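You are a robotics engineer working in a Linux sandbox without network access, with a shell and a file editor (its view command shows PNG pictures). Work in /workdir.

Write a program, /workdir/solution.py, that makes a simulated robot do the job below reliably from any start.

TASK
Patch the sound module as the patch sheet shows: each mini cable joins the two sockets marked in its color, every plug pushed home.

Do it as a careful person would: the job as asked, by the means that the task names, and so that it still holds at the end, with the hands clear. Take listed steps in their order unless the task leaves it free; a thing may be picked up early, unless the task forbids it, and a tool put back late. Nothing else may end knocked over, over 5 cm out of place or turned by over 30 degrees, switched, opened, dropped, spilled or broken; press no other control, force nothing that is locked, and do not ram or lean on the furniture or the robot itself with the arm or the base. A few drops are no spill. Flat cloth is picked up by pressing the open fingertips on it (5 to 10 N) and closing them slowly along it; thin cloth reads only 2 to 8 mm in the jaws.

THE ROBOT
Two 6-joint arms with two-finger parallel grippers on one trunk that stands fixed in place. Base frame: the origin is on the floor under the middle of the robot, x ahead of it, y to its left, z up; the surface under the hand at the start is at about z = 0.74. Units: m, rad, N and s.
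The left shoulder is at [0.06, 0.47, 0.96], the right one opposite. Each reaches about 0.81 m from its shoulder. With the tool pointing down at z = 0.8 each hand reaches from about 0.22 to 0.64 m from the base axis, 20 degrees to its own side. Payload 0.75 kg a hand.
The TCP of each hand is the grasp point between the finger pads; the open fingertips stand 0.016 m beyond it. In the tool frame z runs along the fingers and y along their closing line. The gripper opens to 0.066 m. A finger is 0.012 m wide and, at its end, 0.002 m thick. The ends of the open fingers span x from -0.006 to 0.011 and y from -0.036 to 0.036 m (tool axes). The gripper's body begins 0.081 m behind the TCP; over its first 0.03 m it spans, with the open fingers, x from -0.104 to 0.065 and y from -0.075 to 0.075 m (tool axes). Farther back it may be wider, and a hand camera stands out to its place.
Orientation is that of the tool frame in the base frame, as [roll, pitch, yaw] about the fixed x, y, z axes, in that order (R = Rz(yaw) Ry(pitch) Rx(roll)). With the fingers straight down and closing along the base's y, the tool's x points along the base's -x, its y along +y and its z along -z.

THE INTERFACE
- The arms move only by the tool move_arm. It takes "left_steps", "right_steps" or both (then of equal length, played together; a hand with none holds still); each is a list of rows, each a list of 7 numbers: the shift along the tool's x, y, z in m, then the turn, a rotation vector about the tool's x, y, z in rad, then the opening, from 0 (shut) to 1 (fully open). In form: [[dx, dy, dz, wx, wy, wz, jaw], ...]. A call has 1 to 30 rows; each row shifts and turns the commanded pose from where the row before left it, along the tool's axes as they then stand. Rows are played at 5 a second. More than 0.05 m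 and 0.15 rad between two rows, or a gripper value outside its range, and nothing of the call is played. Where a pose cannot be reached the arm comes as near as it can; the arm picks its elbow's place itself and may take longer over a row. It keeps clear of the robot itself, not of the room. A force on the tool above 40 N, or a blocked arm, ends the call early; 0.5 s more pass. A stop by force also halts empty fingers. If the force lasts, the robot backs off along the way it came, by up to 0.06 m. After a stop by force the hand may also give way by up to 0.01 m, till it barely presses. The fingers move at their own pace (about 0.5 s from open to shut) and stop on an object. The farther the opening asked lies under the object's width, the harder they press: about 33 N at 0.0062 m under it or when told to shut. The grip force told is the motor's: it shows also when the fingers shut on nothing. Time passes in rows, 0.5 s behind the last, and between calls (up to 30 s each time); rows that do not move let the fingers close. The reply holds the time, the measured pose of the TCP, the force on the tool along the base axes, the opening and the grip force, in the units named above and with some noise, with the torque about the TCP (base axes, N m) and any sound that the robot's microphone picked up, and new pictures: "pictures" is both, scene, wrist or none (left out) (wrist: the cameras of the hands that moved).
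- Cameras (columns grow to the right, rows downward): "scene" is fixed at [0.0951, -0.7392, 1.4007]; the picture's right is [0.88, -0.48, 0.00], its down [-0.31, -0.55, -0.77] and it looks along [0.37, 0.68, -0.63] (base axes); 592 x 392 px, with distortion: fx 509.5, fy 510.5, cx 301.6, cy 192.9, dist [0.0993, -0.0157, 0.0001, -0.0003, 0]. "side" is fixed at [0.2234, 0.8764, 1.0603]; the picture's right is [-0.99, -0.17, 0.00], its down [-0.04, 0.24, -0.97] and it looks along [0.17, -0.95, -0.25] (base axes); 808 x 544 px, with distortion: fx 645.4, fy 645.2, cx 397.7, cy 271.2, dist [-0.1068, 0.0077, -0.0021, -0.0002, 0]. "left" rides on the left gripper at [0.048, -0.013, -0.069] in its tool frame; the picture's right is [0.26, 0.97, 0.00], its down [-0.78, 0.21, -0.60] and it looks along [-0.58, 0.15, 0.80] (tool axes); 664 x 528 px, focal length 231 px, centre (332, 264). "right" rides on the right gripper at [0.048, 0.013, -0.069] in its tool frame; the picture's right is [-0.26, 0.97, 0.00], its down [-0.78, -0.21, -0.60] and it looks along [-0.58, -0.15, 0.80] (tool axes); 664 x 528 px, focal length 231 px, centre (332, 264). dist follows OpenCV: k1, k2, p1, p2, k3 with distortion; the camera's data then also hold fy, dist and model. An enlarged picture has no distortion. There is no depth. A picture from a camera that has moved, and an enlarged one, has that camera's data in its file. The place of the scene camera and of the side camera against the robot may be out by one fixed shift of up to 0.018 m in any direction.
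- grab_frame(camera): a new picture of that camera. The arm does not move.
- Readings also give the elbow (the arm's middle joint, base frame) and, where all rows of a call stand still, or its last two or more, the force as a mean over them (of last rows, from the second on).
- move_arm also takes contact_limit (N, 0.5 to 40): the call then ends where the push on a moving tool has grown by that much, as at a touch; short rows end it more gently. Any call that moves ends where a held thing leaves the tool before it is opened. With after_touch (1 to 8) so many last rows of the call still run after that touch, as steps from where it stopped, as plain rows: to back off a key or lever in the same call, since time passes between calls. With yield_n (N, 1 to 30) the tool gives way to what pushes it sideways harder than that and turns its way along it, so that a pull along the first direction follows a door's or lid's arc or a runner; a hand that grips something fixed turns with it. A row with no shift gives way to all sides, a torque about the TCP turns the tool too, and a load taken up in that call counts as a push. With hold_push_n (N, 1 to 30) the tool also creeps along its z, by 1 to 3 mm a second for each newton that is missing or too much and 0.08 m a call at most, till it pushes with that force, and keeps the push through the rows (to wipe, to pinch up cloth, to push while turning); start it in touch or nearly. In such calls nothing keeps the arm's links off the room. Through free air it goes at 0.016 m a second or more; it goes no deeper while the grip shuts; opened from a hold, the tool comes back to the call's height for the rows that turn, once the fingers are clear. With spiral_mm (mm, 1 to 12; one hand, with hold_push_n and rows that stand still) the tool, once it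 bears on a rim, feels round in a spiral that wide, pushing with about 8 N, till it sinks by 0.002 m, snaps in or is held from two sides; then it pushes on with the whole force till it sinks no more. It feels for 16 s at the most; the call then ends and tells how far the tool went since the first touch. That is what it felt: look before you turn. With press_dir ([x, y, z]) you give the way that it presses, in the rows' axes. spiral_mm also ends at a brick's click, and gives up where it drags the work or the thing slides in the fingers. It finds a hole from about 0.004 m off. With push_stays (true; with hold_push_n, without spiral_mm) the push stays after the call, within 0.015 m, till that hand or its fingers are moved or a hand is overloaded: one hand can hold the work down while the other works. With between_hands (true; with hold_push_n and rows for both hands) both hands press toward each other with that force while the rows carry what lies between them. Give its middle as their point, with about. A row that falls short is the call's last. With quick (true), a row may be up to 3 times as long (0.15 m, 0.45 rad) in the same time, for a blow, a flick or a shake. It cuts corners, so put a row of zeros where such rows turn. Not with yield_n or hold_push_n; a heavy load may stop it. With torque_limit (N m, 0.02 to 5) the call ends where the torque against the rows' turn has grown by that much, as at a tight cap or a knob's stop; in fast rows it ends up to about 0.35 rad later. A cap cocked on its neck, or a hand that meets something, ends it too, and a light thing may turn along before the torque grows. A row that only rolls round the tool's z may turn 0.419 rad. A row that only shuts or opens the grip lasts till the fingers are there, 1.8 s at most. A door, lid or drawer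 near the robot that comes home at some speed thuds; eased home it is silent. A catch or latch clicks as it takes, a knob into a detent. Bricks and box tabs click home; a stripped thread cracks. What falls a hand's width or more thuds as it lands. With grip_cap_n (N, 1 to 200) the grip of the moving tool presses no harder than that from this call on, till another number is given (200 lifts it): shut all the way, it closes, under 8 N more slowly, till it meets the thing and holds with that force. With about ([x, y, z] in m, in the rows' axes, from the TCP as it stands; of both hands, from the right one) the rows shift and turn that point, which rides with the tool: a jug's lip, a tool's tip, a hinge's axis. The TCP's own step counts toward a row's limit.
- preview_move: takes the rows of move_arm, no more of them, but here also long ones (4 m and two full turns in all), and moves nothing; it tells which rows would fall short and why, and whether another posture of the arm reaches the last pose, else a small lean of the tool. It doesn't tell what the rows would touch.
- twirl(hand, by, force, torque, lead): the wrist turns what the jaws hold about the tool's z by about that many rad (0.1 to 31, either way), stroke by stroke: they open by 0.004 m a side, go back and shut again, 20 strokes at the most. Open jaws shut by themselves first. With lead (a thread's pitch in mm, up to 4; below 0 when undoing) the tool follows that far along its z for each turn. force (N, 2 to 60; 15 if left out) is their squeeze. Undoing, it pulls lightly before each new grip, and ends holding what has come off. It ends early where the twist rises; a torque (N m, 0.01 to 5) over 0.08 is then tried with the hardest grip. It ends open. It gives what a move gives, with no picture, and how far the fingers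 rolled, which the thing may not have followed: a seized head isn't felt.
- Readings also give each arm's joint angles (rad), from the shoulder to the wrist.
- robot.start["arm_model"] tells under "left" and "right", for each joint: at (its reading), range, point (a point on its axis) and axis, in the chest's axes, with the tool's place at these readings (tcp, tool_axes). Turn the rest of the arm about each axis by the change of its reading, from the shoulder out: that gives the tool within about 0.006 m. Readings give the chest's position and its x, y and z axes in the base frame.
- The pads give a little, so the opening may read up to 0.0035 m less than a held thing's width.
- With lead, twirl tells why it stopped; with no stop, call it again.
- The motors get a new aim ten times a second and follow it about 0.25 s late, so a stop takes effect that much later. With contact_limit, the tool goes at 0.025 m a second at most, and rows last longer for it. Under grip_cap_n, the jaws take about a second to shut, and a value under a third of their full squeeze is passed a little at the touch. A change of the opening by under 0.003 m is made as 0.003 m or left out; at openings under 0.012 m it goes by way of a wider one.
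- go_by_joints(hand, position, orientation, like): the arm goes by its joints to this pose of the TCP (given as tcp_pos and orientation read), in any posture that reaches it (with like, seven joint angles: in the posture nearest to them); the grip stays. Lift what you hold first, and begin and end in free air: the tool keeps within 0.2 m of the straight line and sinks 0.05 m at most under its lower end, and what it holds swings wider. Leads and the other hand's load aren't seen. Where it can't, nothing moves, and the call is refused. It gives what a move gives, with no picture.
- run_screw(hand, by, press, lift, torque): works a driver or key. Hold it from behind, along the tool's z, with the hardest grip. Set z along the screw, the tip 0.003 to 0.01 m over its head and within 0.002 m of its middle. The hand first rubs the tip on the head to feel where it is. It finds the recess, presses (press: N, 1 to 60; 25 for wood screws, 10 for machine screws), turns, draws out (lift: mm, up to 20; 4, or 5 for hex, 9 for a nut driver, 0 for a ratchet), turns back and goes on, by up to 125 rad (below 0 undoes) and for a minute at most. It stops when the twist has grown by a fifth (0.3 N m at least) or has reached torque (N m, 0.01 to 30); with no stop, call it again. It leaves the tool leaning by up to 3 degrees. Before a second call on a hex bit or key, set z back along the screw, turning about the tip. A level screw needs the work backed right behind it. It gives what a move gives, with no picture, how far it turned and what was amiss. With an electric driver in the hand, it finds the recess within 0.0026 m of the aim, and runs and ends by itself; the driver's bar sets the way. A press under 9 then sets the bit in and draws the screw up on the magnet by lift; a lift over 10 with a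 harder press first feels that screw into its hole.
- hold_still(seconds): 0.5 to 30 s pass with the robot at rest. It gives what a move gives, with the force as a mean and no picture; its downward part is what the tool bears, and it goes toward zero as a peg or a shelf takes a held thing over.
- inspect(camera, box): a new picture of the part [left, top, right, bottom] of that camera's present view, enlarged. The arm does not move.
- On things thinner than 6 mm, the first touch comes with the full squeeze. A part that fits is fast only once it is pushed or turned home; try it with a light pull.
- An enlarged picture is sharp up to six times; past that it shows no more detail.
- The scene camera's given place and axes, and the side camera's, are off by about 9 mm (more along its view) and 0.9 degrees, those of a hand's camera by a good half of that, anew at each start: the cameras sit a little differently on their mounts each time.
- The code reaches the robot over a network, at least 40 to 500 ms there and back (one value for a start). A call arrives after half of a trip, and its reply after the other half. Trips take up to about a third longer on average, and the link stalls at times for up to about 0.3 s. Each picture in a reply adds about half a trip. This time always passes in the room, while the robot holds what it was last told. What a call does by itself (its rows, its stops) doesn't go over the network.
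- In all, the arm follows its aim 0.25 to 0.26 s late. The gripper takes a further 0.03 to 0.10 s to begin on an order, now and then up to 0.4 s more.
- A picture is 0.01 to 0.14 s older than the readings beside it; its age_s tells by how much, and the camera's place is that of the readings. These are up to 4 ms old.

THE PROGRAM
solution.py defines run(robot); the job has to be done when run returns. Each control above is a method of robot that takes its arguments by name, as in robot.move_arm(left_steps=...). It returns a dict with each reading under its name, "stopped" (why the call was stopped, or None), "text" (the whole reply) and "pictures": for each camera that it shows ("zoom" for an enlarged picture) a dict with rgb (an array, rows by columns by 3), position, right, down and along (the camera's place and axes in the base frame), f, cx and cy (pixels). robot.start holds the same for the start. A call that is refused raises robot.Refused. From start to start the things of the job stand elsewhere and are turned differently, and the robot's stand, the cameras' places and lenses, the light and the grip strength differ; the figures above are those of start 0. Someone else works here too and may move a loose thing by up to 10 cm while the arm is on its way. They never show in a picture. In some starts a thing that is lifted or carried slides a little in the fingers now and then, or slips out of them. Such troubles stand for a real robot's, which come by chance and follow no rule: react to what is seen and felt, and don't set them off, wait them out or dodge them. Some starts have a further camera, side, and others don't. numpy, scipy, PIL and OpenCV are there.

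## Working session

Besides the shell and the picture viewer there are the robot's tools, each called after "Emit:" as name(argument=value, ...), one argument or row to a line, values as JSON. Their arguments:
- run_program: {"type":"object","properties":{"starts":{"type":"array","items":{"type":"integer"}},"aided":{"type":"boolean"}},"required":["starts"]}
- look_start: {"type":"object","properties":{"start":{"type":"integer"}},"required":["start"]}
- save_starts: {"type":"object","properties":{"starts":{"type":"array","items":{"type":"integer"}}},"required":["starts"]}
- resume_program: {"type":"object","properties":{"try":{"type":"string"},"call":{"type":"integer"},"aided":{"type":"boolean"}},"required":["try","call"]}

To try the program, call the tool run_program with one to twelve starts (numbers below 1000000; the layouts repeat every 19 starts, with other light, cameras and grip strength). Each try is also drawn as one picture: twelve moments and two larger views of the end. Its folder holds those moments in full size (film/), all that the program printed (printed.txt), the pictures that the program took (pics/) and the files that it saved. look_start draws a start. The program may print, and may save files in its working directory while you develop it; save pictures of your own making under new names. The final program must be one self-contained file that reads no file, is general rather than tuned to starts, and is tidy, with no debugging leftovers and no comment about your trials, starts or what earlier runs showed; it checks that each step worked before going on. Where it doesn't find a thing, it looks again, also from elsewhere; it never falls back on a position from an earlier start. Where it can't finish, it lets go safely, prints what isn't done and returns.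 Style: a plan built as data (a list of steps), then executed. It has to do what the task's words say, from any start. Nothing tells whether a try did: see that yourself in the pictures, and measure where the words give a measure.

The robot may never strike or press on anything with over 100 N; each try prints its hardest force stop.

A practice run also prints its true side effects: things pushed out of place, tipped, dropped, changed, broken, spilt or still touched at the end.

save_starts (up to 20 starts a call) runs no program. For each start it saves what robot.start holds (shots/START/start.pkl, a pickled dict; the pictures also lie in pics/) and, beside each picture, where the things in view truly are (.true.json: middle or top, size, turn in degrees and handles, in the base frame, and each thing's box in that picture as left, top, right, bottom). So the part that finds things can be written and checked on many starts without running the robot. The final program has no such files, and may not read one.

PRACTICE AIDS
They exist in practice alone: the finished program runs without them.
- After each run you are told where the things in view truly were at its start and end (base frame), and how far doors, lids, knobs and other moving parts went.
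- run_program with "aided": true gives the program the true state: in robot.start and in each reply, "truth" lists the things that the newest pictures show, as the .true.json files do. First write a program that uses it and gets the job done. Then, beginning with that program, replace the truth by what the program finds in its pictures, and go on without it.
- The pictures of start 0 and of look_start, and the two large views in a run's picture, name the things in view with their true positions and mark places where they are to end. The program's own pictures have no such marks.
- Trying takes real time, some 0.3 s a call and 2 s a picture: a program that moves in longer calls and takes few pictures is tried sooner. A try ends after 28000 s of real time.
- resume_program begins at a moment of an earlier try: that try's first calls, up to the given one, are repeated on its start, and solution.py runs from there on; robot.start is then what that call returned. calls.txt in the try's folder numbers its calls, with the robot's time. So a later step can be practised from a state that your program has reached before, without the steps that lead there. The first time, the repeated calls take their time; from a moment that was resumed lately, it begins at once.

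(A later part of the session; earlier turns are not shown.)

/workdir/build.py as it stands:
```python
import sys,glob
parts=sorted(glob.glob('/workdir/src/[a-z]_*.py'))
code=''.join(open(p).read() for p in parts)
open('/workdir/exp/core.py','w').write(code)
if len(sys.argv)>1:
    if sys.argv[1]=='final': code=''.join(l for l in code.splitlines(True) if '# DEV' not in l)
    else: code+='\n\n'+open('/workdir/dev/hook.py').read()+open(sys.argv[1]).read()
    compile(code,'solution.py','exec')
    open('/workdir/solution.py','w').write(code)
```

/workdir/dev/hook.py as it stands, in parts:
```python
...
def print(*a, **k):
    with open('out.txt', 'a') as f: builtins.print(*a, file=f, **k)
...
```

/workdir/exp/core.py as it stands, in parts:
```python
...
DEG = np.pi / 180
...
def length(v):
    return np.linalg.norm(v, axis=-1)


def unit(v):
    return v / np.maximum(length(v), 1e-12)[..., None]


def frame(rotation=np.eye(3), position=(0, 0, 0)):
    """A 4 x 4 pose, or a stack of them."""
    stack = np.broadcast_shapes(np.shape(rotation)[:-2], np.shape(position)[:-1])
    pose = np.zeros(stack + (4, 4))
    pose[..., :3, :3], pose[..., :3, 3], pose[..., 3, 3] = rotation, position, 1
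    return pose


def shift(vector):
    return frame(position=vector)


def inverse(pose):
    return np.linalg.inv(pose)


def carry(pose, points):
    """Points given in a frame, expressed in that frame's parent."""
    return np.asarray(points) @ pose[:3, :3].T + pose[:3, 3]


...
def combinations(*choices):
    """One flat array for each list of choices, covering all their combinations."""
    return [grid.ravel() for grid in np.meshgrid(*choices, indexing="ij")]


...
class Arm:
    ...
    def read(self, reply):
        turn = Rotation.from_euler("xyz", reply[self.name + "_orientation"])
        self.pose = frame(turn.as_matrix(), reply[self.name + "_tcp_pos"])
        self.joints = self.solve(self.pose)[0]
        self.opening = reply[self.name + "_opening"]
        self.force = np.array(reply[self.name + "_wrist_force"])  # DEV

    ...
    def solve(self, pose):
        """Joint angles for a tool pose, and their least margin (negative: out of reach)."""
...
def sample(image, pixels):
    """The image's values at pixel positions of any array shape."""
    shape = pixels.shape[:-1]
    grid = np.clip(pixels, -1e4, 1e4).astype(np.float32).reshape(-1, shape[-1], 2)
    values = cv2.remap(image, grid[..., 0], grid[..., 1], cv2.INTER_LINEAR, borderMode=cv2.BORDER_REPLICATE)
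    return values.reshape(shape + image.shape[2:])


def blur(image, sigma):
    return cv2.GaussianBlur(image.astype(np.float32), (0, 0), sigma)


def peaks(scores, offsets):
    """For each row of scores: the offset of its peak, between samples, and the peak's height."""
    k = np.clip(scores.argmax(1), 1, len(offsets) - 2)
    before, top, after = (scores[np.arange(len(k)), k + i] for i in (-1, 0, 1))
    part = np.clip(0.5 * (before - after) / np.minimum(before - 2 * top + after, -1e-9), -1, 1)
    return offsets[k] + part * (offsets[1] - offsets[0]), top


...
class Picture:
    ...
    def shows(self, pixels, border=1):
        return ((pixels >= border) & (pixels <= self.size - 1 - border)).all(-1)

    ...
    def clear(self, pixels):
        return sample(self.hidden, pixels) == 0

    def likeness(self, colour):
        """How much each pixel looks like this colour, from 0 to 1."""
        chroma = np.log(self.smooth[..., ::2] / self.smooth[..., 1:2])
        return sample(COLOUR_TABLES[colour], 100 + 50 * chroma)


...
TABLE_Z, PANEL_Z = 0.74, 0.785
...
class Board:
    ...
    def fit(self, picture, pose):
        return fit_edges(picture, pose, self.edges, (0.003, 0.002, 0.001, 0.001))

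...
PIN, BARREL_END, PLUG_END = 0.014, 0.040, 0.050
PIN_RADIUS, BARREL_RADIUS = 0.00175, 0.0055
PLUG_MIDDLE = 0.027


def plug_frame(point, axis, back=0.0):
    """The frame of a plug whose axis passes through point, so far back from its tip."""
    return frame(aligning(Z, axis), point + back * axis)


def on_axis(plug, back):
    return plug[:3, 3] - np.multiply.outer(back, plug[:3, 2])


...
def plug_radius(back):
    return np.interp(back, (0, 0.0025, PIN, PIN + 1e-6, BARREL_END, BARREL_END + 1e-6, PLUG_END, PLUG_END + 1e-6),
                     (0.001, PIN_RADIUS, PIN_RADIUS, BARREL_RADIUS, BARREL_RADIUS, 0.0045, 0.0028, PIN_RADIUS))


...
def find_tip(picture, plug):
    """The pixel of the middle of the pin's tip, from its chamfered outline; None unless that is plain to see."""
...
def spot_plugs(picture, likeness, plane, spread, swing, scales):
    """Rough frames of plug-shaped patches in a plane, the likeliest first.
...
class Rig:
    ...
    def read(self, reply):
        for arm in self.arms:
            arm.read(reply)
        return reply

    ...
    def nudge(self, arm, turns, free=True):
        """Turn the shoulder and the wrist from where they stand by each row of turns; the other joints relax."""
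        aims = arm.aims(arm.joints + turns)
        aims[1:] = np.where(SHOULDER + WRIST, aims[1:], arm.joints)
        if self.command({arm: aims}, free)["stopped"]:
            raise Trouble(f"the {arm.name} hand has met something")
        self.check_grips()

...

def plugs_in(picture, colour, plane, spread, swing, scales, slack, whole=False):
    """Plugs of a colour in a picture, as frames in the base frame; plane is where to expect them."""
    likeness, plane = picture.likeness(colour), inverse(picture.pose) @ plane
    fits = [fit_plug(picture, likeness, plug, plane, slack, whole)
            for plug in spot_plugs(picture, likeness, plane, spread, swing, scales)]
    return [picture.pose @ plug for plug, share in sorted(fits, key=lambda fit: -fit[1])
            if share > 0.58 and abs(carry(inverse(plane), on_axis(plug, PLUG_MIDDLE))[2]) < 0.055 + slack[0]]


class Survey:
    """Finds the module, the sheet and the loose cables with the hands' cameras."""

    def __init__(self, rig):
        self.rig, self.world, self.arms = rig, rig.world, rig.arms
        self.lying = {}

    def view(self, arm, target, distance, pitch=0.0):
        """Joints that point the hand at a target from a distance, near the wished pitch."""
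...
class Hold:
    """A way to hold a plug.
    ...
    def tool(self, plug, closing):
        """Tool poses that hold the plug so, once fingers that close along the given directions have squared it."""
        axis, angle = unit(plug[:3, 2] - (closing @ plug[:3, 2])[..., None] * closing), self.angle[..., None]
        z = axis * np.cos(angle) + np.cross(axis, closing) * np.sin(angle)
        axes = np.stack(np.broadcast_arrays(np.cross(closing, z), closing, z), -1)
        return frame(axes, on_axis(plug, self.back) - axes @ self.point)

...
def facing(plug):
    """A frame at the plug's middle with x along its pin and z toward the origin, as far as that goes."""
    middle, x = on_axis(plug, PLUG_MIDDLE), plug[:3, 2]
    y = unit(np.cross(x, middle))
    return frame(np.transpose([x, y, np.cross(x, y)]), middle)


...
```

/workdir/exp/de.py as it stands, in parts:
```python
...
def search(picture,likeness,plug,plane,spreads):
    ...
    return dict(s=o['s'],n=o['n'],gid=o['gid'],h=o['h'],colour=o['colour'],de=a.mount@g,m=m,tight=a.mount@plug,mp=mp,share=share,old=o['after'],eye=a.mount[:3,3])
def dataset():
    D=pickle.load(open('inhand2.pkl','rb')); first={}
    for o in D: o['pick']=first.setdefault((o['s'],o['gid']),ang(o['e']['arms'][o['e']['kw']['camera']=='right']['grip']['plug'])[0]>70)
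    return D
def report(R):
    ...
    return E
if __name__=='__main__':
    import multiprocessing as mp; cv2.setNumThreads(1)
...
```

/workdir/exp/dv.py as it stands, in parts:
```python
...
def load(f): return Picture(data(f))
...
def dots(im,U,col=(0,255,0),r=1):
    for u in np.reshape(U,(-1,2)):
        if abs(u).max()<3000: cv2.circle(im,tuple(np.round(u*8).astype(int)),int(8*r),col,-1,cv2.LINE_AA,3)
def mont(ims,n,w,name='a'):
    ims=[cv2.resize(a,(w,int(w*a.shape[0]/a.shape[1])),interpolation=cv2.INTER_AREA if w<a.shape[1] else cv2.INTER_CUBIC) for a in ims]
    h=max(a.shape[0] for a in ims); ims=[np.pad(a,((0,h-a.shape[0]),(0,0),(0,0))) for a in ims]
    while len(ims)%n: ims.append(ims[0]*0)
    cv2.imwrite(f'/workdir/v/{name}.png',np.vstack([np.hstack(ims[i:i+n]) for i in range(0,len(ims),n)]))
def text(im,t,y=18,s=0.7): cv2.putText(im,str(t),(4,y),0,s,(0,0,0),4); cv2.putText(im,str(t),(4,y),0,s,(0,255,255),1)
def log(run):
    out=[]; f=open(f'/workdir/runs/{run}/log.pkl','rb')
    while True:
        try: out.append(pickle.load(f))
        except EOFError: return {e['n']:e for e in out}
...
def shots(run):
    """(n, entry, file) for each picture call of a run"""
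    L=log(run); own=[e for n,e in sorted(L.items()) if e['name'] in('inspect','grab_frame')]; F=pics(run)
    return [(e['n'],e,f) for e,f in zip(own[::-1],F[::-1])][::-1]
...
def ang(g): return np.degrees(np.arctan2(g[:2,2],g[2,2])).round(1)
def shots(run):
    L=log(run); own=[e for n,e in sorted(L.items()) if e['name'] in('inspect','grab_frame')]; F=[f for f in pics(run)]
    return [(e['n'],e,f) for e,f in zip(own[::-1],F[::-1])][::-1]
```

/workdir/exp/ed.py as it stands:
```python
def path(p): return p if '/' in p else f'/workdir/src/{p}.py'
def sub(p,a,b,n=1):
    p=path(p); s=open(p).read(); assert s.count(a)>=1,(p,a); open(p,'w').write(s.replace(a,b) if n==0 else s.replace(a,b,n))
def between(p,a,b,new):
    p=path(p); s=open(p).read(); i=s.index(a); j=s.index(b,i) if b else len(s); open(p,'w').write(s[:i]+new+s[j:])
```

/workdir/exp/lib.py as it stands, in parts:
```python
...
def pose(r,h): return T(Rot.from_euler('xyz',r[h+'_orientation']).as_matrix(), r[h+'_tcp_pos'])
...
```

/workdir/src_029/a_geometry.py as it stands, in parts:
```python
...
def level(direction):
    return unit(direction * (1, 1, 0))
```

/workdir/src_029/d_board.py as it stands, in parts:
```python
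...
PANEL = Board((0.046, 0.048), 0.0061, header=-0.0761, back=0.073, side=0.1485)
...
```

View /workdir/v/a.png

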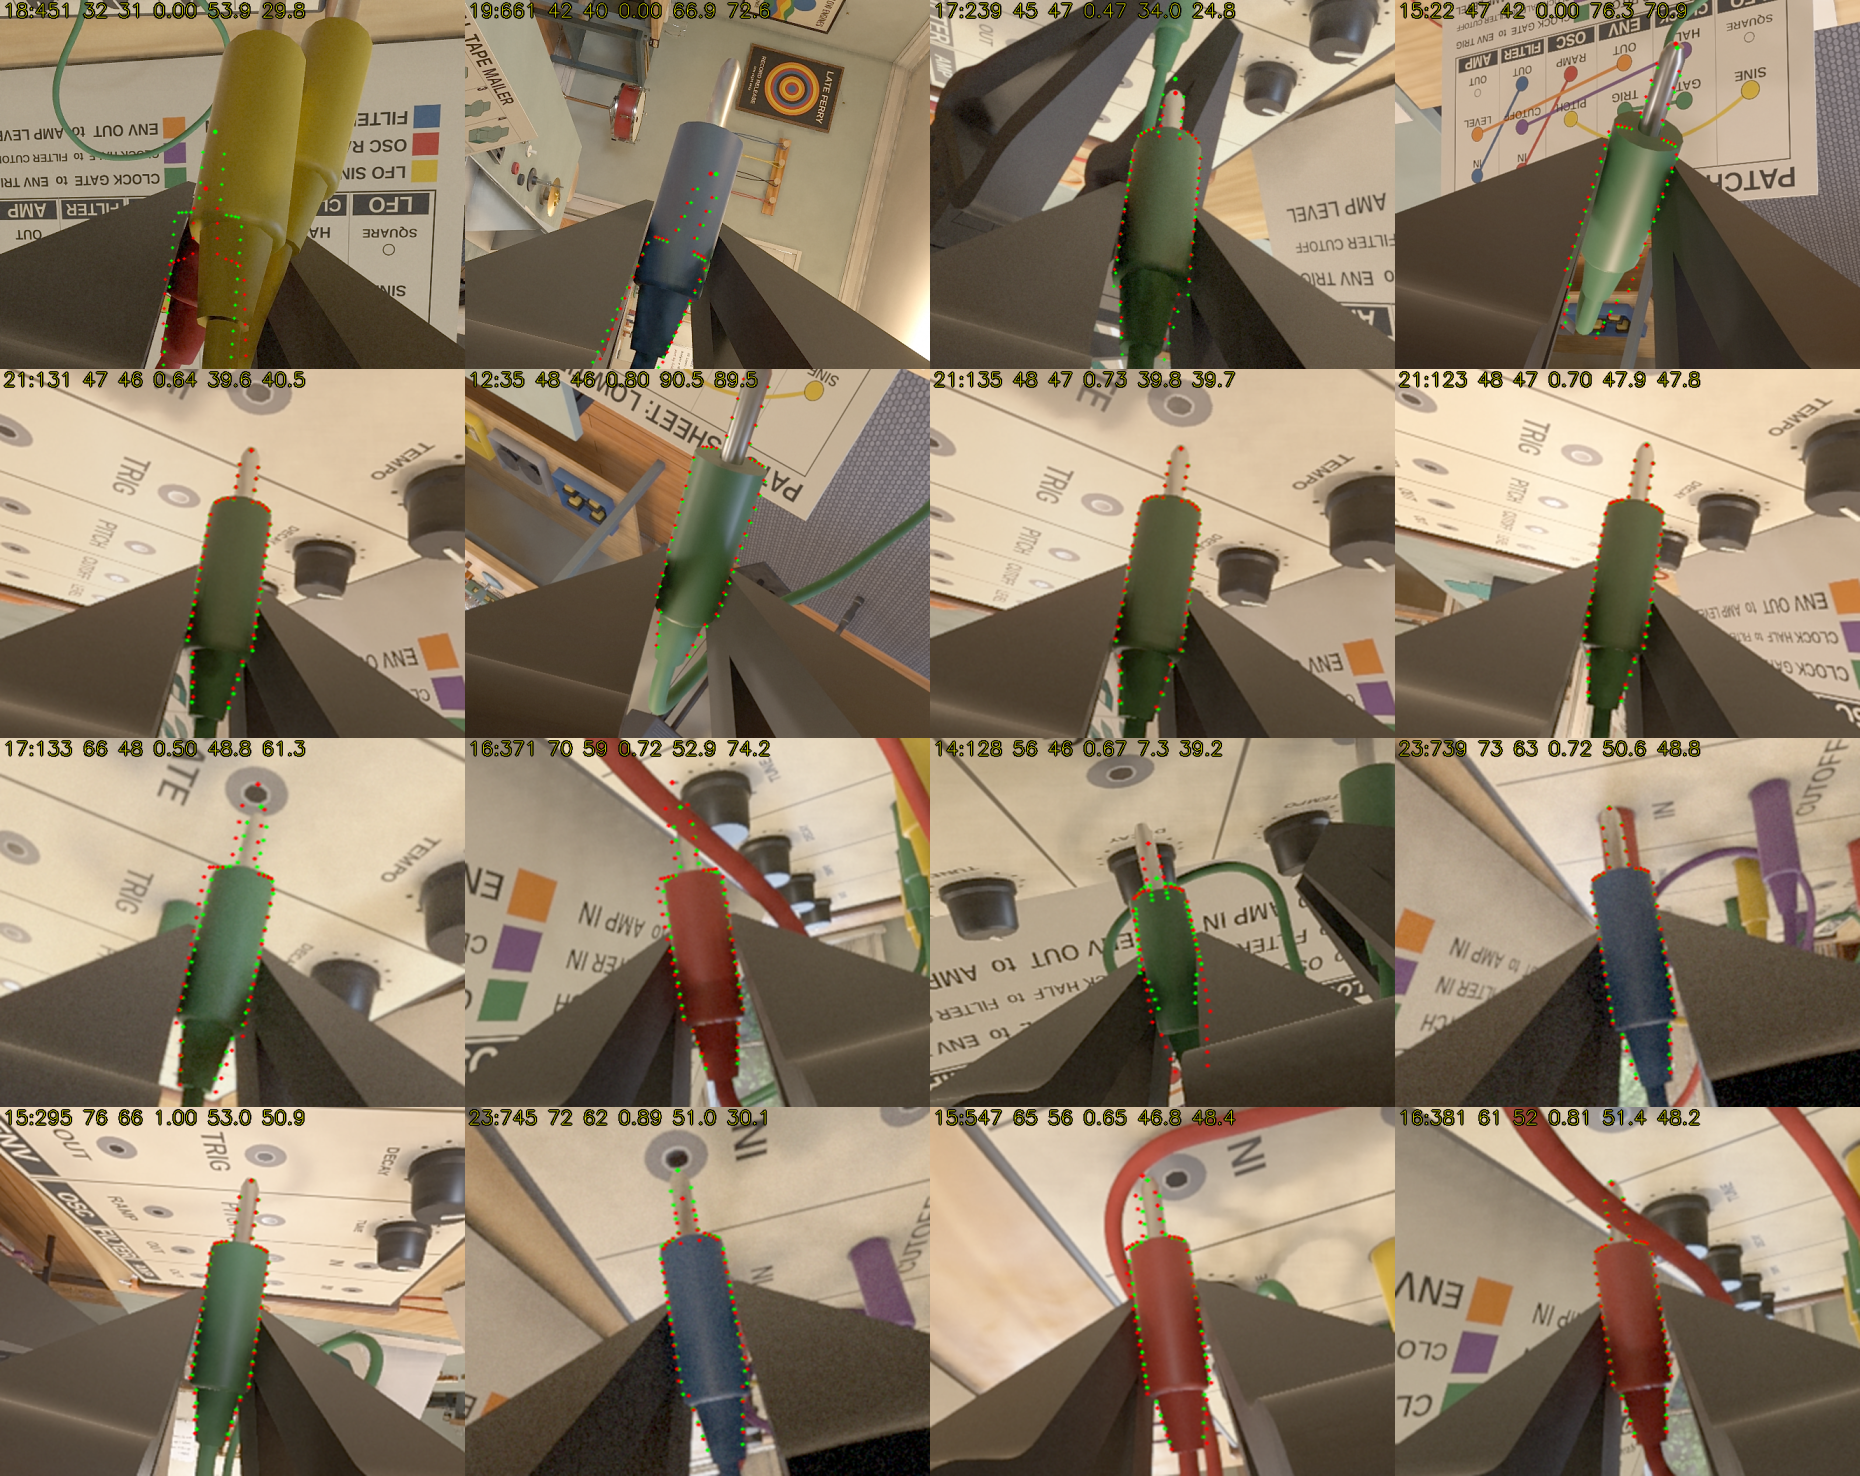

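```bash
cd /workdir/exp; cat > e1.py <<'E'
from ed import *
between('e_plug','SIDE_BACKS = ','def find_tip','''# Points of a plug's outline: how far back they lie, their angle round the axis from its near side, which way is
# outward (aside, ahead), and whether the plug's colour ends there.
BACKS, ROUND, ASIDE, AHEAD, COLOURED = np.transpose(
    [(back, sign * angle * DEG, sign * aside, ahead, coloured) for backs, angles, aside, ahead, coloured in (
        ([*np.linspace(0.0155, 0.0385, 9), 0.042, 0.045, 0.048], [90], 1, 0, 1),  # barrel and cone
        ([PIN + 2e-6], [30, 42, 54, 66], 0, 1, 1),  # the front rim, against what is behind it
        ([PIN + 2e-6], [25, 50], 0, 1, 0),  # its near arc
        ([BARREL_END], [20, 45, 70], 0, -1, 0),  # the rear rim
        ([0.0035, 0.0065, 0.0095], [90], 1, 0, 0),  # the pin
        ([0.0012], [90], 1, 0.3, 0), ([0], [15, 45], 0, 1, 0))  # its tip
     for back in backs for angle in angles for sign in (-1, 1)])
RADII = plug_radius(BACKS)


def outline_pixels(picture, tips, axes):
    """The outline of a plug, or of each of a stack, and steps of a millimetre outward from it."""
    tips, axes = tips[..., None, :], axes[..., None, :]
    side = unit(np.cross(axes, tips))
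    near, middles = np.cross(axes, side), tips - BACKS[:, None] * axes
    far_arc = (AHEAD == 1) & ((COLOURED > 0) | (BACKS == 0)) & ((middles * axes).sum(-1) < 0)
    nearness = np.where(ASIDE, (RADII / abs((tips * near).sum(-1))).clip(0, 1), np.cos(ROUND) * np.where(far_arc, -1, 1))
    points = middles + RADII[:, None] * (np.sin(ROUND)[:, None] * side + nearness[..., None] * near)
    seen = picture.pixel(points)
    outward = unit(picture.pixel(points + 0.001 * (ASIDE[:, None] * side + AHEAD[:, None] * axes)) - seen)
    return seen, outward * 0.001 * picture.focus / length(middles)[..., None]


def contrast(picture, pixels, steps):
    """How unlike the picture is a step before and a step behind each pixel."""
    before, behind = sample(picture.smooth, pixels - steps), sample(picture.smooth, pixels + steps)
    return np.sqrt(2 * abs(before - behind).sum(-1) / (before + behind).sum(-1)).clip(0, 0.8)


def plug_merits(picture, likeness, tips, axes):
    """How well each of a stack of plugs agrees with the picture's edges and colours; about 1 for a true one."""
    seen, outward = outline_pixels(picture, tips, axes)
    pixel = 1 / np.median(length(outward))
    edges = sum(contrast(picture, seen, step * outward) for step in (max(0.12, 0.6 * pixel), max(0.4, 1.2 * pixel)))
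    gate = sample(likeness, seen - 2 * outward) - sample(likeness, seen + 1.2 * outward)
    merits = np.where(COLOURED, 0.7 * gate + edges * (0.4 + 0.55 * gate.clip(0)), 0.65 * edges)
    return np.where(picture.shows(seen) & picture.clear(seen), merits, 0.4 + 0.45 * COLOURED).mean(-1)


def search_plug(picture, likeness, plug, plane, spreads):
    """The plug near a guess that agrees best with the picture, found by differential evolution, and its merit.

    It lies about in the plane z = 0 of a frame: spreads are for x, y and z, and for turns in and out of the plane.
    """
    chance, guess, crowd = np.random.default_rng(0), inverse(plane) @ plug, 100
    centre = np.r_[on_axis(guess, PLUG_MIDDLE)[:2], 0, np.arctan2(guess[1, 2], guess[0, 2]), 0]

    def placed(tries):
        turn, lean = tries[..., 3], tries[..., 4]
        axes = np.stack([np.cos(turn) * np.cos(lean), np.sin(turn) * np.cos(lean), np.sin(lean)], -1) @ plane[:3, :3].T
        return carry(plane, tries[..., :3]) + PLUG_MIDDLE * axes, axes

    def merits(tries):
        return plug_merits(picture, likeness, *placed(tries)) - 0.03 * length((tries - centre) / spreads) ** 2

    tries = centre + spreads * chance.uniform(-1, 1, (8 * crowd, 5))
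    scores = merits(tries)
    tries, scores = tries[np.argsort(-scores)[:crowd]], np.sort(scores)[::-1][:crowd]
    for _ in range(36):
        a, b, leader = chance.integers([[crowd], [crowd], [crowd // 6]], size=(3, crowd))
        rivals = tries + chance.uniform(0.3, 0.9, (crowd, 1)) * (tries[np.argsort(-scores)[leader]] - tries + tries[a] - tries[b])
        rival_scores = merits(rivals)
        tries, scores = np.where((rival_scores > scores)[:, None], rivals, tries), np.maximum(rival_scores, scores)
    return plug_frame(*placed(tries[scores.argmax()])), scores.max()


''')
between('e_plug','def find_tip','@functools.cache','''def find_tip(picture, plug):
    """The pixel of the middle of the pin's tip, from its chamfered outline; None unless that is plain to see."""
    axis, side = plug[:3, 2], unit(np.cross(plug[:3, 2], plug[:3, 3]))
    near = np.cross(axis, side)
    backs, signs = combinations(np.array([0.0004, 0.001, 0.0016, 0.0022, 0.003]), (-1, 1))
    points = np.vstack([on_axis(plug, backs) + np.outer(signs * plug_radius(backs), side),
                        plug[:3, 3] + np.outer((-0.0005, 0, 0.0005), side) + 0.0009 * np.sign(plug[:3, 3] @ axis) * near])
    steps = 0.0003 * np.vstack([np.outer(signs, side) + 0.3 * axis, [axis] * 3])
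    onward, aside = np.linspace(-0.0016, 0.0016, 17), np.linspace(-0.0008, 0.0008, 9)
    points = points + np.outer(onward, axis)[:, None, None] + np.outer(aside, side)[:, None]
    scores = contrast(picture, picture.pixel(points), picture.pixel(points + steps) - picture.pixel(points)).clip(0, 0.6).mean(2)
    (onward,), (strength,) = peaks(scores.max(1)[None], onward)
    (aside,), _ = peaks(scores.max(0)[None], aside)
    seen = picture.pixel(plug[:3, 3] + onward * axis + aside * side)
    return seen if strength > 0.35 and abs(onward) < 0.0013 and picture.shows(seen, 3) else None


def refined(picture, plug, whole):
    """A plug that is nearly right, pulled onto the edges nearest to its outline; whole means that its tip shows."""
    def varied(step):
        return plug_frame(on_axis(plug, PLUG_MIDDLE) + step[:3], unit(plug[:3, 2] + plug[:3, :2] @ step[3:]), PLUG_MIDDLE)

    step, slack, offsets = np.zeros(5), np.array([0.0015] * 3 + [0.03] * 2), np.linspace(-1, 1, 21)
    for _ in range(2):
        seen, outward = outline_pixels(picture, *varied(step)[:3, [3, 2]].T)
        scale, outward = length(outward).mean(), unit(outward)
        span, noise = max(0.6 * scale, 2), 0.25 + 0.05 * scale
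        lines = seen[:, None] + outward[:, None] * span * offsets[:, None]
        offset, strength = peaks(contrast(picture, lines, outward[:, None] * max(0.05 * scale, 0.7)) * (1 - 0.3 * offsets ** 2), offsets)
        found = seen + outward * (offset * span)[:, None]
        trust = picture.shows(seen, 3) & picture.clear(seen) & (strength > 0.15) & (BACKS > 0.002)
        trust = trust * np.where(COLOURED, 0.3, 0.12) * (whole | (BACKS > 0.008))
        tip = find_tip(picture, varied(step)) if whole and scale > 2 else None

        def misses(step):
            across = ((outline_pixels(picture, *varied(step)[:3, [3, 2]].T)[0] - found) * outward).sum(1)
            beyond = np.zeros(2) if tip is None else picture.pixel(varied(step)[:3, 3]) - tip
            return np.r_[across / noise, beyond / noise, step / slack]

        for width in (4, 2.5, 1.5):
            miss = misses(step)
            slopes = np.transpose([(misses(step + nudge) - miss) / nudge.max() for nudge in np.diag(slack / 100)])
            pull = slopes.T * np.r_[trust / (1 + (miss[:-7] / width) ** 2) ** 2, 0.6, 0.6, np.ones(5)]
            step = step - np.linalg.solve(pull @ slopes, pull @ miss)
    refined.last = tip  # DEV
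    return varied(step)


def fit_plug(picture, likeness, plug, plane, spreads, whole=True):
    """A plug's frame in the camera and its merit, searched for around a guess. Deep shade may be of any colour."""
    shade = 0.5 * np.clip((45 - picture.level) / 20, 0, 1)
    soft = blur(np.maximum(likeness, shade), 0.0005 * picture.focus / length(plug[:3, 3]))
    plug, merit = search_plug(picture, soft, plug, plane, np.array(spreads))
    fit_plug.rough = plug  # DEV
    return refined(picture, plug, whole), merit


''')
E
python3 e1.py; cd ..; python3 build.py; cd exp; cat > de2.py <<'E'
from dv import *
import core; core.print=lambda *a,**k:None
def one(o):
    a,p=seen(o['e'],o['f']); guess=Hold((80 if o['pick'] else 50)*DEG,.03,.004 if o['pick'] else .009).plug(); tool=inverse(a.mount)
    plug,m=fit_plug(p,p.likeness(o['colour']),tool@guess,tool@frame(about(X,np.pi/2)),(.012,.012,.002,.55,.3))
    return dict(s=o['s'],n=o['n'],gid=o['gid'],h=o['h'],colour=o['colour'],de=a.mount@fit_plug.rough,m=m,tight=a.mount@plug,share=1 if refined.last is not None else 0,old=o['after'],eye=a.mount[:3,3])
s=open('de.py').read(); exec(s[s.index('def dataset'):s.index("if __name__")])
if __name__=='__main__':
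    import multiprocessing as mp; cv2.setNumThreads(1)
    D=dataset(); t=time.time(); R=mp.Pool(2).map(one,D); print((time.time()-t)/len(D)*2); pickle.dump(R,open('de2.pkl','wb')); report(R)
    print('merit',np.percentile([r['m'] for r in R],[1,5,10,25,50,90]).round(2),'tip found',np.mean([r['share'] for r in R]))
    O=pickle.load(open('de.pkl','rb')); d=np.array([[((r['tight']-o['tight'])[:3,3]@unit(r['tight'][:3,3]-r['eye']))*1e3,ang(r['tight'])[0]-ang(o['tight'])[0]] for r,o in zip(R,O) if o['share']>.8 and o['h']>200]); print('vs old',np.percentile(d,[10,50,90],axis=0))
E
OMP_NUM_THREADS=1 python3 de2.py
```

```text
0.17104565983001416
('de', False) 93 bias [-0.55  0.2 ] perp [0.68 1.38 2.7 ] ray [1.17 2.84 4.74] deg [ 1.34  5.59 10.76]
('de', True) 180 bias [0.22 0.23] perp [0.12 0.22 0.45] ray [0.39 0.87 1.51] deg [0.51 1.05 2.98]
('tight', False) 93 bias [-0.8  -0.31] perp [0.66 1.27 2.69] ray [1.02 3.07 4.21] deg [1.36 5.72 9.  ]
('tight', True) 180 bias [-0. -0.] perp [0.05 0.12 0.37] ray [0.2  0.48 1.07] deg [0.31 0.89 1.99]
merit [0.84 0.91 0.96 1.05 1.13 1.25] tip found 0.9605963791267306
vs old [[-1.0724 -0.5   ]
 [ 0.0865  0.6   ]
 [ 0.8351  1.7   ]]
```

```bash
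cd /workdir/exp; cat > t56.py <<'E'
# accuracy of grip estimators: tip offset in the hole after first peck
from dv import *
R=pickle.load(open('de2.pkl','rb')); G=collections.defaultdict(list)
for r in R:
    if r['h']>200: G[r['s'],r['gid']].append(r)
D=pickle.load(open('inhand.pkl','rb')); rows=[]; Ls={}
for (s,gid),g in G.items():
    if s not in Ls: Ls={s:log(f'029_start{s}')}
    L=Ls[s]; ns={r['n'] for r in g}
    allp=[o for o in D if o['s']==s and o['gid']==gid and o['n']>g[0]['n'] and o['n'] not in ns and 200<o['h']<470]
    if not allp: continue
    o=allp[0]; pre=[r for r in g if r['n']<o['n']][-4:]
    if len(pre)<2 or o['n']+1 not in L: continue
    name=o['e']['kw']['camera']; a=[a for a in o['e']['arms'] if a['name']==name][0]
    T=inverse(L[o['n']+1]['panel_seen'][name])@a['pose']; eye=(T@a['mount'])[:3,3]; row=[]
    for k in ('old','de','tight'):
        tip=pre[-1]['old'][:3,3] if k=='old' else np.median([r[k][:3,3] for r in pre],0)
        t=carry(T,tip); d=PANEL.dots[length(PANEL.dots-t).argmin()]; w=level(t-eye); t=t-d
        row+=[t@w*1e3,t@np.cross(Z,w)*1e3,t[2]*1e3]
    if row[2]<-2 and abs(row[0])<4: rows.append(row+[s,o['n'],name=='left'])
v=np.array(rows); print(len(v))
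for i,k in enumerate(('old','de','tight')): print(k,np.median(v[:,3*i:3*i+3],0).round(2),v[:,3*i:3*i+3].std(0).round(2),np.percentile(v[:,3*i],[5,25,75,95]).round(2))
print(np.corrcoef(v[:,[0,3,6]].T).round(2))
E
python3 t56.py
```

```text
55
old [ 0.38  0.06 -3.46] [0.67 0.45 0.52] [-0.44  0.1   1.07  1.66]
de [ 0.71  0.06 -3.74] [0.85 0.45 0.56] [-0.54  0.32  1.33  2.21]
tight [ 0.55  0.05 -3.58] [0.79 0.45 0.55] [-0.57  0.02  1.08  2.13]
[[1.   0.71 0.73]
 [0.71 1.   0.91]
 [0.73 0.91 1.  ]]
```

```bash
cd /workdir/exp; cat > e2.py <<'E'
from ed import *
between('e_plug','def search_plug','def find_tip','''def varied(plug, shifts, tilts):
    """Tips and axes of a plug whose middle is shifted and whose axis is tilted by these vectors."""
    axes = unit(plug[:3, 2] + tilts)
    return on_axis(plug, PLUG_MIDDLE) + shifts + PLUG_MIDDLE * axes, axes


def search_plug(picture, likeness, plug, ranges):
    """The plug near a guess that agrees best with the picture, found by differential evolution, and its merit.

    ranges are three vectors by which the guess may be shifted and two by which it may be tilted.
    """
    def placed(tries):
        return varied(plug, tries[..., :3] @ ranges[:3], tries[..., 3:] @ ranges[3:])

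    def merits(tries):
        return plug_merits(picture, likeness, *placed(tries)) - 0.03 * length(tries) ** 2

    chance, crowd = np.random.default_rng(0), 100
    tries = chance.uniform(-1, 1, (8 * crowd, 5))
    scores = merits(tries)
    tries, scores = tries[np.argsort(-scores)[:crowd]], np.sort(scores)[::-1][:crowd]
    for _ in range(36):
        a, b, leader = chance.integers([[crowd], [crowd], [crowd // 6]], size=(3, crowd))
        rivals = tries + chance.uniform(0.3, 0.9, (crowd, 1)) * (tries[np.argsort(-scores)[leader]] - tries + tries[a] - tries[b])
        rival_scores = merits(rivals)
        tries, scores = np.where((rival_scores > scores)[:, None], rivals, tries), np.maximum(rival_scores, scores)
    return plug_frame(*placed(tries[scores.argmax()])), scores.max()


''')
between('e_plug','def refined','@functools.cache','''def refined(picture, plug, whole):
    """A plug that is nearly right, pulled onto the edges nearest to its outline; whole means that its tip shows."""
    def placed(step):
        return varied(plug, 0.0015 * step[:3], 0.03 * plug[:3, :2] @ step[3:])

    step, offsets = np.zeros(5), np.linspace(-1, 1, 21)
    for _ in range(2):
        seen, outward = outline_pixels(picture, *placed(step))
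        scale, outward = length(outward).mean(), unit(outward)
        span, noise = max(0.6 * scale, 2), 0.25 + 0.05 * scale
        lines = seen[:, None] + outward[:, None] * span * offsets[:, None]
        offset, strength = peaks(contrast(picture, lines, outward[:, None] * max(0.05 * scale, 0.7)) * (1 - 0.3 * offsets ** 2), offsets)
        found = seen + outward * (offset * span)[:, None]
        usable = picture.shows(seen, 3) & picture.clear(seen) & (strength > 0.15) & (BACKS > (0.002 if whole else 0.008))
        tip = find_tip(picture, plug_frame(*placed(step))) if whole and scale > 2 else None

        def misses(step):
            across = ((outline_pixels(picture, *placed(step))[0] - found) * outward).sum(1)
            return np.r_[across / noise, (0, 0) if tip is None else (picture.pixel(placed(step)[0]) - tip) / noise, step]

        for width in (4, 2.5, 1.5):
            miss = misses(step)
            slopes = np.transpose([100 * (misses(step + nudge) - miss) for nudge in np.eye(5) / 100])
            pull = slopes.T * np.r_[usable * (0.12 + 0.18 * COLOURED) / (1 + (miss[:-7] / width) ** 2) ** 2, 0.6, 0.6, np.ones(5)]
            step = step - np.linalg.solve(pull @ slopes, pull @ miss)
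    refined.last = tip  # DEV
    return plug_frame(*placed(step))


def fit_plug(picture, likeness, plug, ranges, whole=True):
    """A plug's frame in the camera and its merit, searched for around a guess. Deep shade may be of any colour."""
    shade = 0.5 * np.clip((45 - picture.level) / 20, 0, 1)
    soft = blur(np.maximum(likeness, shade), 0.0005 * picture.focus / length(plug[:3, 3]))
    plug, merit = search_plug(picture, soft, plug, ranges)
    fit_plug.rough = plug  # DEV
    return refined(picture, plug, whole), merit


def view_ranges(plug, depth, tilt):
    """Search ranges for a plug whose place in the picture is known better than its depth and its tilt."""
    sight = unit(on_axis(plug, PLUG_MIDDLE))
    side = unit(np.cross(plug[:3, 2], sight))
    return np.array([0.003 * side, 0.007 * np.cross(side, sight), depth * sight, 0.25 * side, tilt * np.cross(side, plug[:3, 2])])


''')
between('h_survey','def plugs_in','class Survey','''def plugs_in(picture, colour, plane, spread, swing, scales, tilt):
    """Plugs of a colour in a picture, as frames in the base frame; they are expected in a plane, but for some tilt."""
    likeness, plane = picture.likeness(colour), inverse(picture.pose) @ plane
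    fits = [fit_plug(picture, likeness, plug, view_ranges(plug, 0.2 * length(plug[:3, 3]), tilt))
            for plug in spot_plugs(picture, likeness, plane, spread, swing, scales)]
    plugs_in.last = fits  # DEV
    return [picture.pose @ plug for plug, merit in sorted(fits, key=lambda fit: -fit[1]) if merit > CONVINCING]


''')
sub('e_plug','PLUG_MIDDLE = 0.027\n','PLUG_MIDDLE = 0.027\nCONVINCING = 0.85  # the least merit of a fit that is believed\n')
E
python3 e2.py; cd ..; python3 build.py; cd exp; cat > t57.py <<'E'
# old vs new plug fits on lying / hanging pictures of run 029
from dv import *
import core, core_029 as old, multiprocessing as mp
core.print=old.print=lambda *a,**k:None
def items():
    out=[]
    for s in range(12,24):
        run=f'029_start{s}'; marks=[(int(m[1]),m[2],m[3]) for m in re.finditer(r'^\[(\d+) .*?\] (\w+) ?(\w*)',open(f'../runs/{run}/out.txt').read(),re.M)]
        for n,e,f in shots(run):
            if e['name']!='inspect': continue
            m=[x for x in marks if x[0]<n]
            if not m: continue
            k=e['kw']['camera']=='right'; a,b=e['arms'][k],e['arms'][1-k]
            if a['grip']: continue
            if m[-1][1]=='pick': out.append((s,n,e,f,'lying',m[-1][2]))
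            elif m[-1][1]=='take_hanging' and b['grip']: out.append((s,n,e,f,'hang',b['grip']['colour']))
    return out
def one(it):
    s,n,e,f,kind,colour=it; a,p=seen(e,f); box=e['kw']['box']; h=box[3]-box[1]
    ray=p.pose[:3,:3]@p.ray(p.size/2); eye=p.pose[:3,3]; cz=p.ray(p.size/2)[2]
    if kind=='lying':
        d=(TABLE_Z+.008-eye[2])/ray[2]; plane=shift(eye+d*ray); size=h*d*cz/231
        wide=size>.16; args=(.16 if wide else .03,np.pi,(1,1.2) if wide else (.85,1,1.18))
        O=old.plugs_in(p,colour,plane,*args,(.015,.15) if wide else (.008,.06)); N=plugs_in(p,colour,plane,*args,.15)
    else:
        d=.11*231/h/cz; wide=d<.075 or h>400
        if wide: d=.18
        plane=p.pose@facing(inverse(p.pose)@plug_frame(eye+d*ray,-Z,PLUG_MIDDLE)); args=(.08,72*DEG,(.5,.64,.8,1,1.25,1.55)) if wide else (.025,60*DEG,(.85,1,1.18))
        O=old.plugs_in(p,colour,plane,*args,(args[0],.3),True); N=plugs_in(p,colour,plane,*args,.5)
    return dict(s=s,n=n,kind=kind,wide=wide,old=O,new=N,fits=[(p.pose@g,m) for g,m in plugs_in.last],eye=eye,colour=colour)
if __name__=='__main__':
    cv2.setNumThreads(1); I=items(); print(len(I)); I=I[::2]; t=time.time(); R=mp.Pool(2).map(one,I); print(time.time()-t); pickle.dump((I,R),open('t57.pkl','wb'))
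E
OMP_NUM_THREADS=1 python3 t57.py; cat > t58.py <<'E'
from dv import *
I,R=pickle.load(open('t57.pkl','rb'))
for kind in ('lying','hang'):
  for wide in (False,True):
    rs=[r for r in R if r['kind']==kind and r['wide']==wide]; conf=[];un=[];d=[]
    for r in rs:
        for g,m in r['fits']:
            mid=on_axis(g,.027); k=[o for o in r['old'] if length(np.cross(unit(on_axis(o,.027)-r['eye']),mid-r['eye']))<.006 and o[:3,2]@g[:3,2]>0]
            (conf if k else un).append(m)
            if k: d.append((1e3*(length(mid-r['eye'])-length(on_axis(k[0],.027)-r['eye'])),np.degrees(length(k[0][:3,2]-g[:3,2])),1e3*(mid[2]-.7455),1e3*(on_axis(k[0],.027)[2]-.7455),np.degrees(g[2,2]),np.degrees(k[0][2,2])))
    print(kind,wide,len(rs),'old found',sum(bool(r['old']) for r in rs),'new found',sum(bool(r['new']) for r in rs),'confirmed',np.percentile(conf,[0,2,10,50]).round(2),'other',len(un),np.histogram(un,[0,.6,.7,.75,.8,.85,.9,1,2])[0])
    print(np.percentile(d,[2,10,50,90,98],axis=0).T.round(1)[:6 if kind=='lying' else 2].tolist())
E
python3 t58.py
```

```text
1431
121.9213936328888
lying False 53 old found 53 new found 49 confirmed [0.77 0.8  0.85 0.97] other 57 [36  8  8  3  2  0  0  0]
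[[-2.9, -0.7, 1.8, 4.3, 9.0], [0.2, 0.6, 2.3, 7.0, 8.1], [-11.3, -6.9, -2.9, 0.5, 3.2], [-7.6, -5.2, -0.7, 2.2, 3.8], [-8.6, -6.2, -0.0, 3.7, 5.4], [-1.2, -0.7, 0.2, 1.1, 1.6]]
lying True 46 old found 19 new found 19 confirmed [0.9  0.92 0.95 1.04] other 15 [14  1  0  0  0  0  0  0]
[[-4.1, -2.6, -0.1, 3.7, 7.1], [0.3, 0.6, 2.6, 7.9, 9.3], [-10.3, -9.2, -4.4, -0.5, 1.2], [-9.3, -8.3, -4.9, 0.1, 1.4], [-5.4, -4.2, -1.9, 0.7, 1.0], [-2.6, -1.9, 0.7, 3.5, 5.2]]
hang False 575 old found 407 new found 482 confirmed [0.71 0.96 1.08 1.26] other 447 [171 137  34  15  10   5  23  52]
[[-13.1, -3.5, 0.4, 2.2, 3.8], [0.1, 0.2, 0.9, 8.4, 23.9]]
hang True 42 old found 29 new found 31 confirmed [0.46 0.64 0.77 1.05] other 78 [ 9 20 18  7 11  3  8  2]
[[-47.5, -14.1, -0.7, 14.1, 24.3], [0.9, 1.1, 8.4, 20.5, 40.0]]
```

```bash
cd /workdir/exp; cat > t59.py <<'E'
from dv import *
I,R=pickle.load(open('t57.pkl','rb')); sel=[]
P=list(zip(I,R)); best=lambda r:max([m for g,m in r['fits']]+[0])
sel+=sorted([x for x in P if x[1]['kind']=='lying' and not x[1]['wide']],key=lambda x:best(x[1]))[:5]
sel+=[x for x in P if x[1]['kind']=='hang' and not x[1]['wide'] and any(.78<m<.97 for g,m in x[1]['fits'])][::3][:7]
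sel+=[x for x in P if x[1]['kind']=='hang' and not x[1]['wide'] and best(x[1])<.78][::11][:8]
ims=[]
for it,r in sel:
    a,p=seen(it[2],it[3]); im=p.rgb[:,:,::-1].copy(); im=(255*(im/255)**.7).astype(np.uint8); T=inverse(p.pose)
    for o in r['old']: dots(im,outline_pixels(p,(T@o)[:3,3],(T@o)[:3,2])[0],(0,0,255),1.5)
    for g,m in r['fits']:
        if m>.7: U=outline_pixels(p,(T@g)[:3,3],(T@g)[:3,2])[0]; dots(im,U,(0,255,0),1.5); cv2.putText(im,f'{m:.2f}',tuple(U[-1].astype(int).tolist()),0,.9,(255,0,0),2)
    text(im,f"{r['s']}:{r['n']} {r['colour']}",26,1); ims.append(im)
mont(ims,5,372)
E
python3 t59.py
```

```text
(no output)
```

View /workdir/v/a.png

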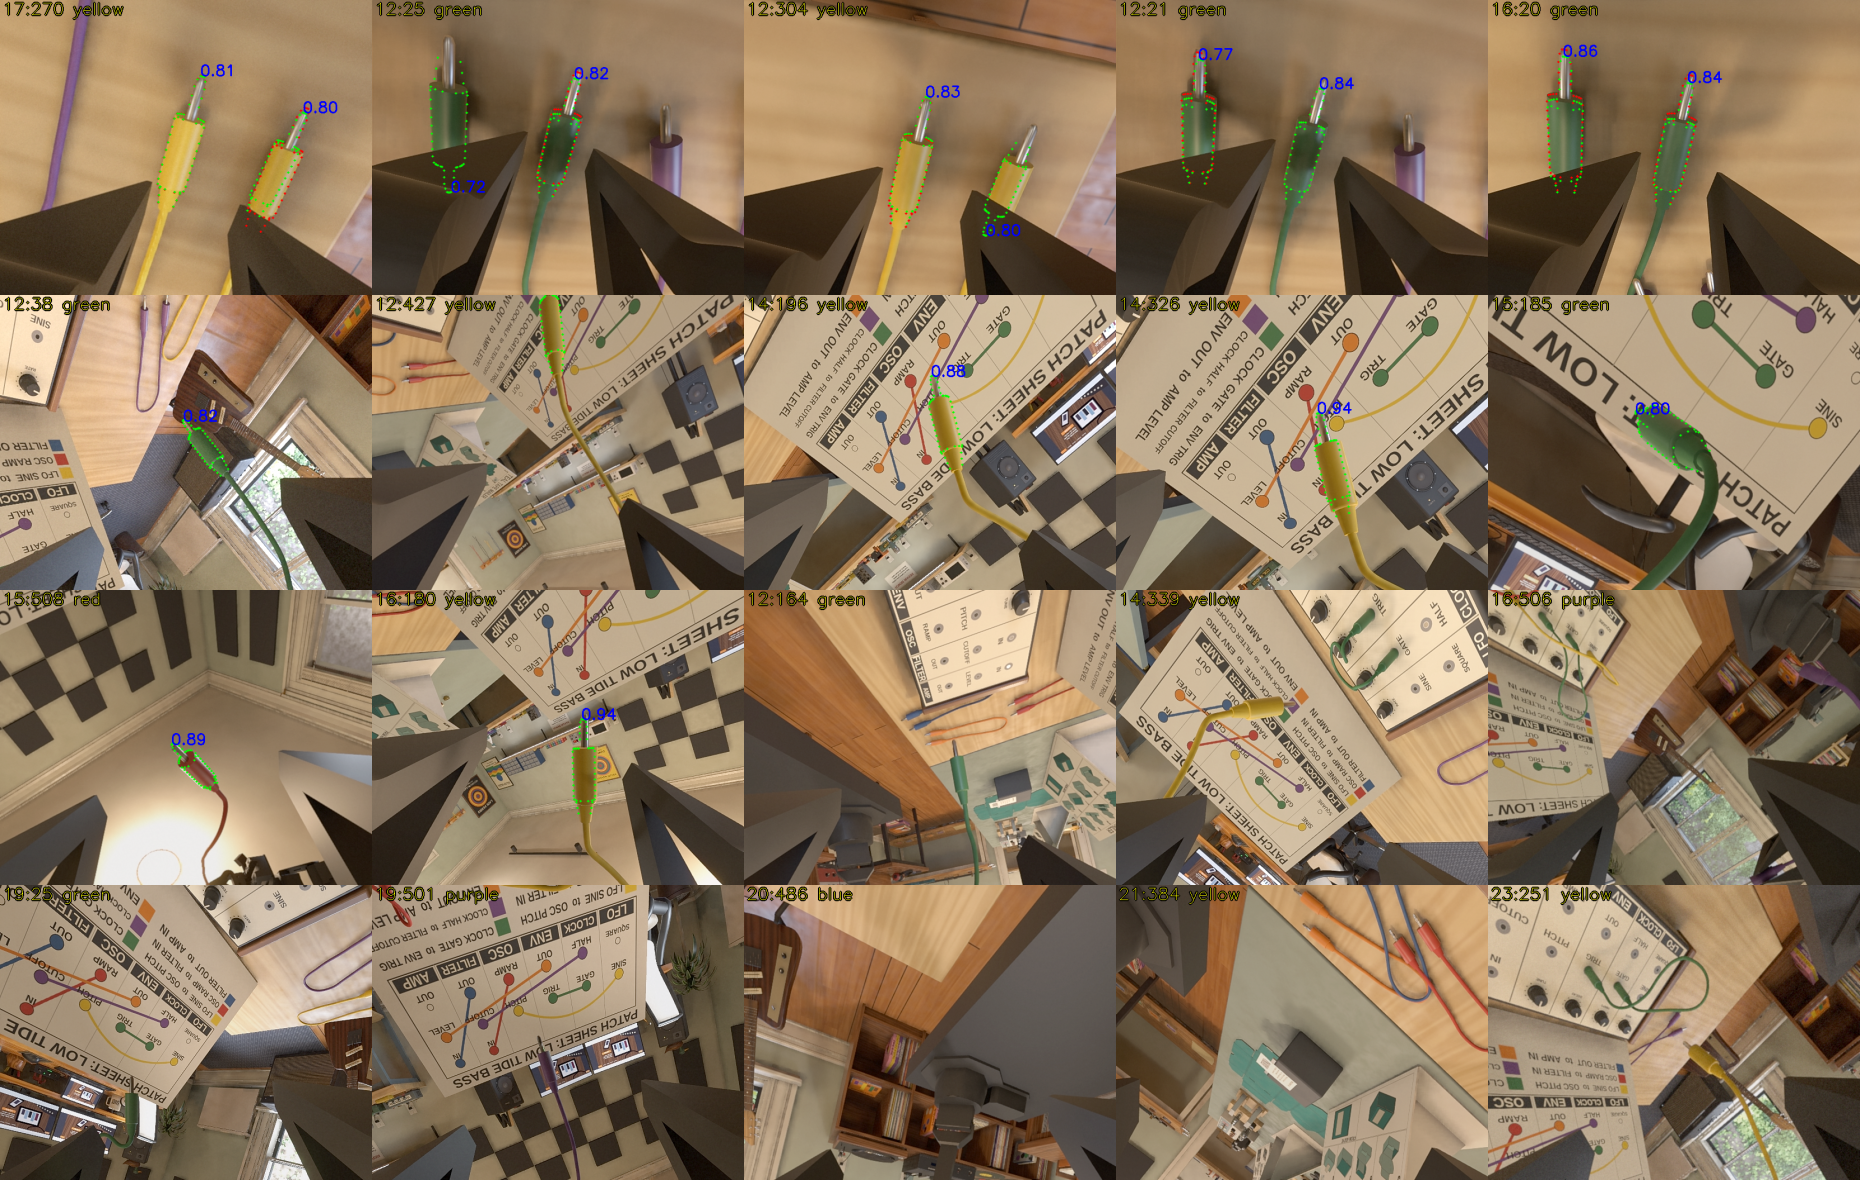

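```bash
cd /workdir/exp; cat > e3.py <<'E'
from ed import *
between('e_plug','        ([*np.linspace(0.0155','        ([BARREL_END], [20','''        ([PIN + 2e-6], [25, 45, 62], 0, 1, 1),  # the front rim, against what is behind it
        ([PIN + 2e-6], [25, 45, 62], 0, 1, 0),  # its near arc, where the front face shows
        ([*np.linspace(0.0155, 0.0385, 9), 0.042, 0.045, 0.048], [90], 1, 0, 1),  # barrel and cone
''')
sub('e_plug','RADII = plug_radius(BACKS)\n','RADII = plug_radius(BACKS)\nWITHIN = np.r_[6:12, 6:len(BACKS)]  # the points within which the colour is looked for: the front face may be dark\n')
sub('e_plug','gate = sample(likeness, seen - 2 * outward) -','gate = sample(likeness, seen - 2 * outward)[..., WITHIN] -')
sub('e_plug','CONVINCING = 0.85  # the least merit of a fit that is believed\n','')
between('h_survey','def plugs_in','class Survey','''# How a plug is searched for: how far it may be turned in its expected plane and tilted out of it, how much nearer
# it may be than that plane, and the least merit that convinces.
Search = collections.namedtuple("Search", "swing tilt scales merit")
LYING_ANYWHERE, LYING_NEAR = Search(np.pi, 0.12, (1, 1.2), 0.8), Search(36 * DEG, 0.04, (0.85, 1, 1.18), 0.74)
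HANGING_ANYWHERE = Search(72 * DEG, 0.5, (0.5, 0.64, 0.8, 1, 1.25, 1.55), 0.76)
HANGING_NEAR = Search(36 * DEG, 0.4, (0.85, 1, 1.18), 0.84)


def plugs_in(picture, colour, plane, spread, search):
    """Plugs of a colour in a picture, as frames in the base frame, the most convincing first."""
    likeness, plane = picture.likeness(colour), inverse(picture.pose) @ plane
    fits = [fit_plug(picture, likeness, plug, view_ranges(plug, 0.2 * length(plug[:3, 3]), search.tilt))
            for plug in spot_plugs(picture, likeness, plane, spread, search.swing, search.scales)]
    plugs_in.last = fits  # DEV
    least = max([search.merit] + [merit - 0.2 for _, merit in fits])
    return [picture.pose @ plug for plug, merit in sorted(fits, key=lambda fit: -fit[1]) if merit > least]


''')
sub('./t57.py','N=plugs_in(p,colour,plane,*args,.15)','N=plugs_in(p,colour,plane,args[0],LYING_ANYWHERE if wide else LYING_NEAR._replace(swing=np.pi))')
sub('./t57.py','N=plugs_in(p,colour,plane,*args,.5)','N=plugs_in(p,colour,plane,args[0],HANGING_ANYWHERE if wide else HANGING_NEAR._replace(swing=1))')
sub('./t57.py','I=I[::2]',"I=[i for k,i in enumerate(I) if i[4]=='lying' or k%6==0]")
E
python3 e3.py; cd ..; python3 build.py; cd exp; OMP_NUM_THREADS=1 python3 t57.py; python3 t58.py
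```

```text
1431
91.99503874778748
lying False 105 old found 104 new found 105 confirmed [0.73 0.77 0.82 0.94] other 107 [66 24  7  6  3  1  0  0]
[[-4.8, -2.0, 1.4, 4.0, 6.7], [0.2, 0.3, 1.1, 3.4, 4.5], [-10.3, -5.9, -2.4, 0.6, 2.9], [-8.0, -6.3, -1.0, 2.0, 3.9], [-2.1, -0.8, 0.9, 3.3, 4.6], [-1.2, -0.7, 0.2, 1.1, 1.9]]
lying True 98 old found 44 new found 44 confirmed [0.84 0.87 0.92 1.  ] other 46 [45  1  0  0  0  0  0  0]
[[-7.4, -3.3, -0.5, 3.7, 6.0], [0.2, 0.4, 2.3, 5.9, 9.2], [-12.1, -9.8, -4.7, 0.8, 4.6], [-10.1, -9.0, -5.1, 0.1, 2.6], [-4.6, -4.1, -1.9, -0.5, 2.3], [-3.3, -1.9, 0.4, 3.5, 5.2]]
hang False 198 old found 144 new found 164 confirmed [0.78 0.94 1.05 1.23] other 163 [64 61 13  3  3  0  8 11]
[[-16.7, -4.9, 0.2, 1.9, 3.7], [0.1, 0.3, 1.0, 9.4, 22.9]]
hang True 10 old found 6 new found 6 confirmed [0.45 0.49 0.65 1.08] other 18 [ 4 10  2  1  1  0  0  0]
[[-38.9, -26.0, -5.4, 6.3, 12.7], [2.0, 2.5, 8.3, 10.4, 10.9]]
```

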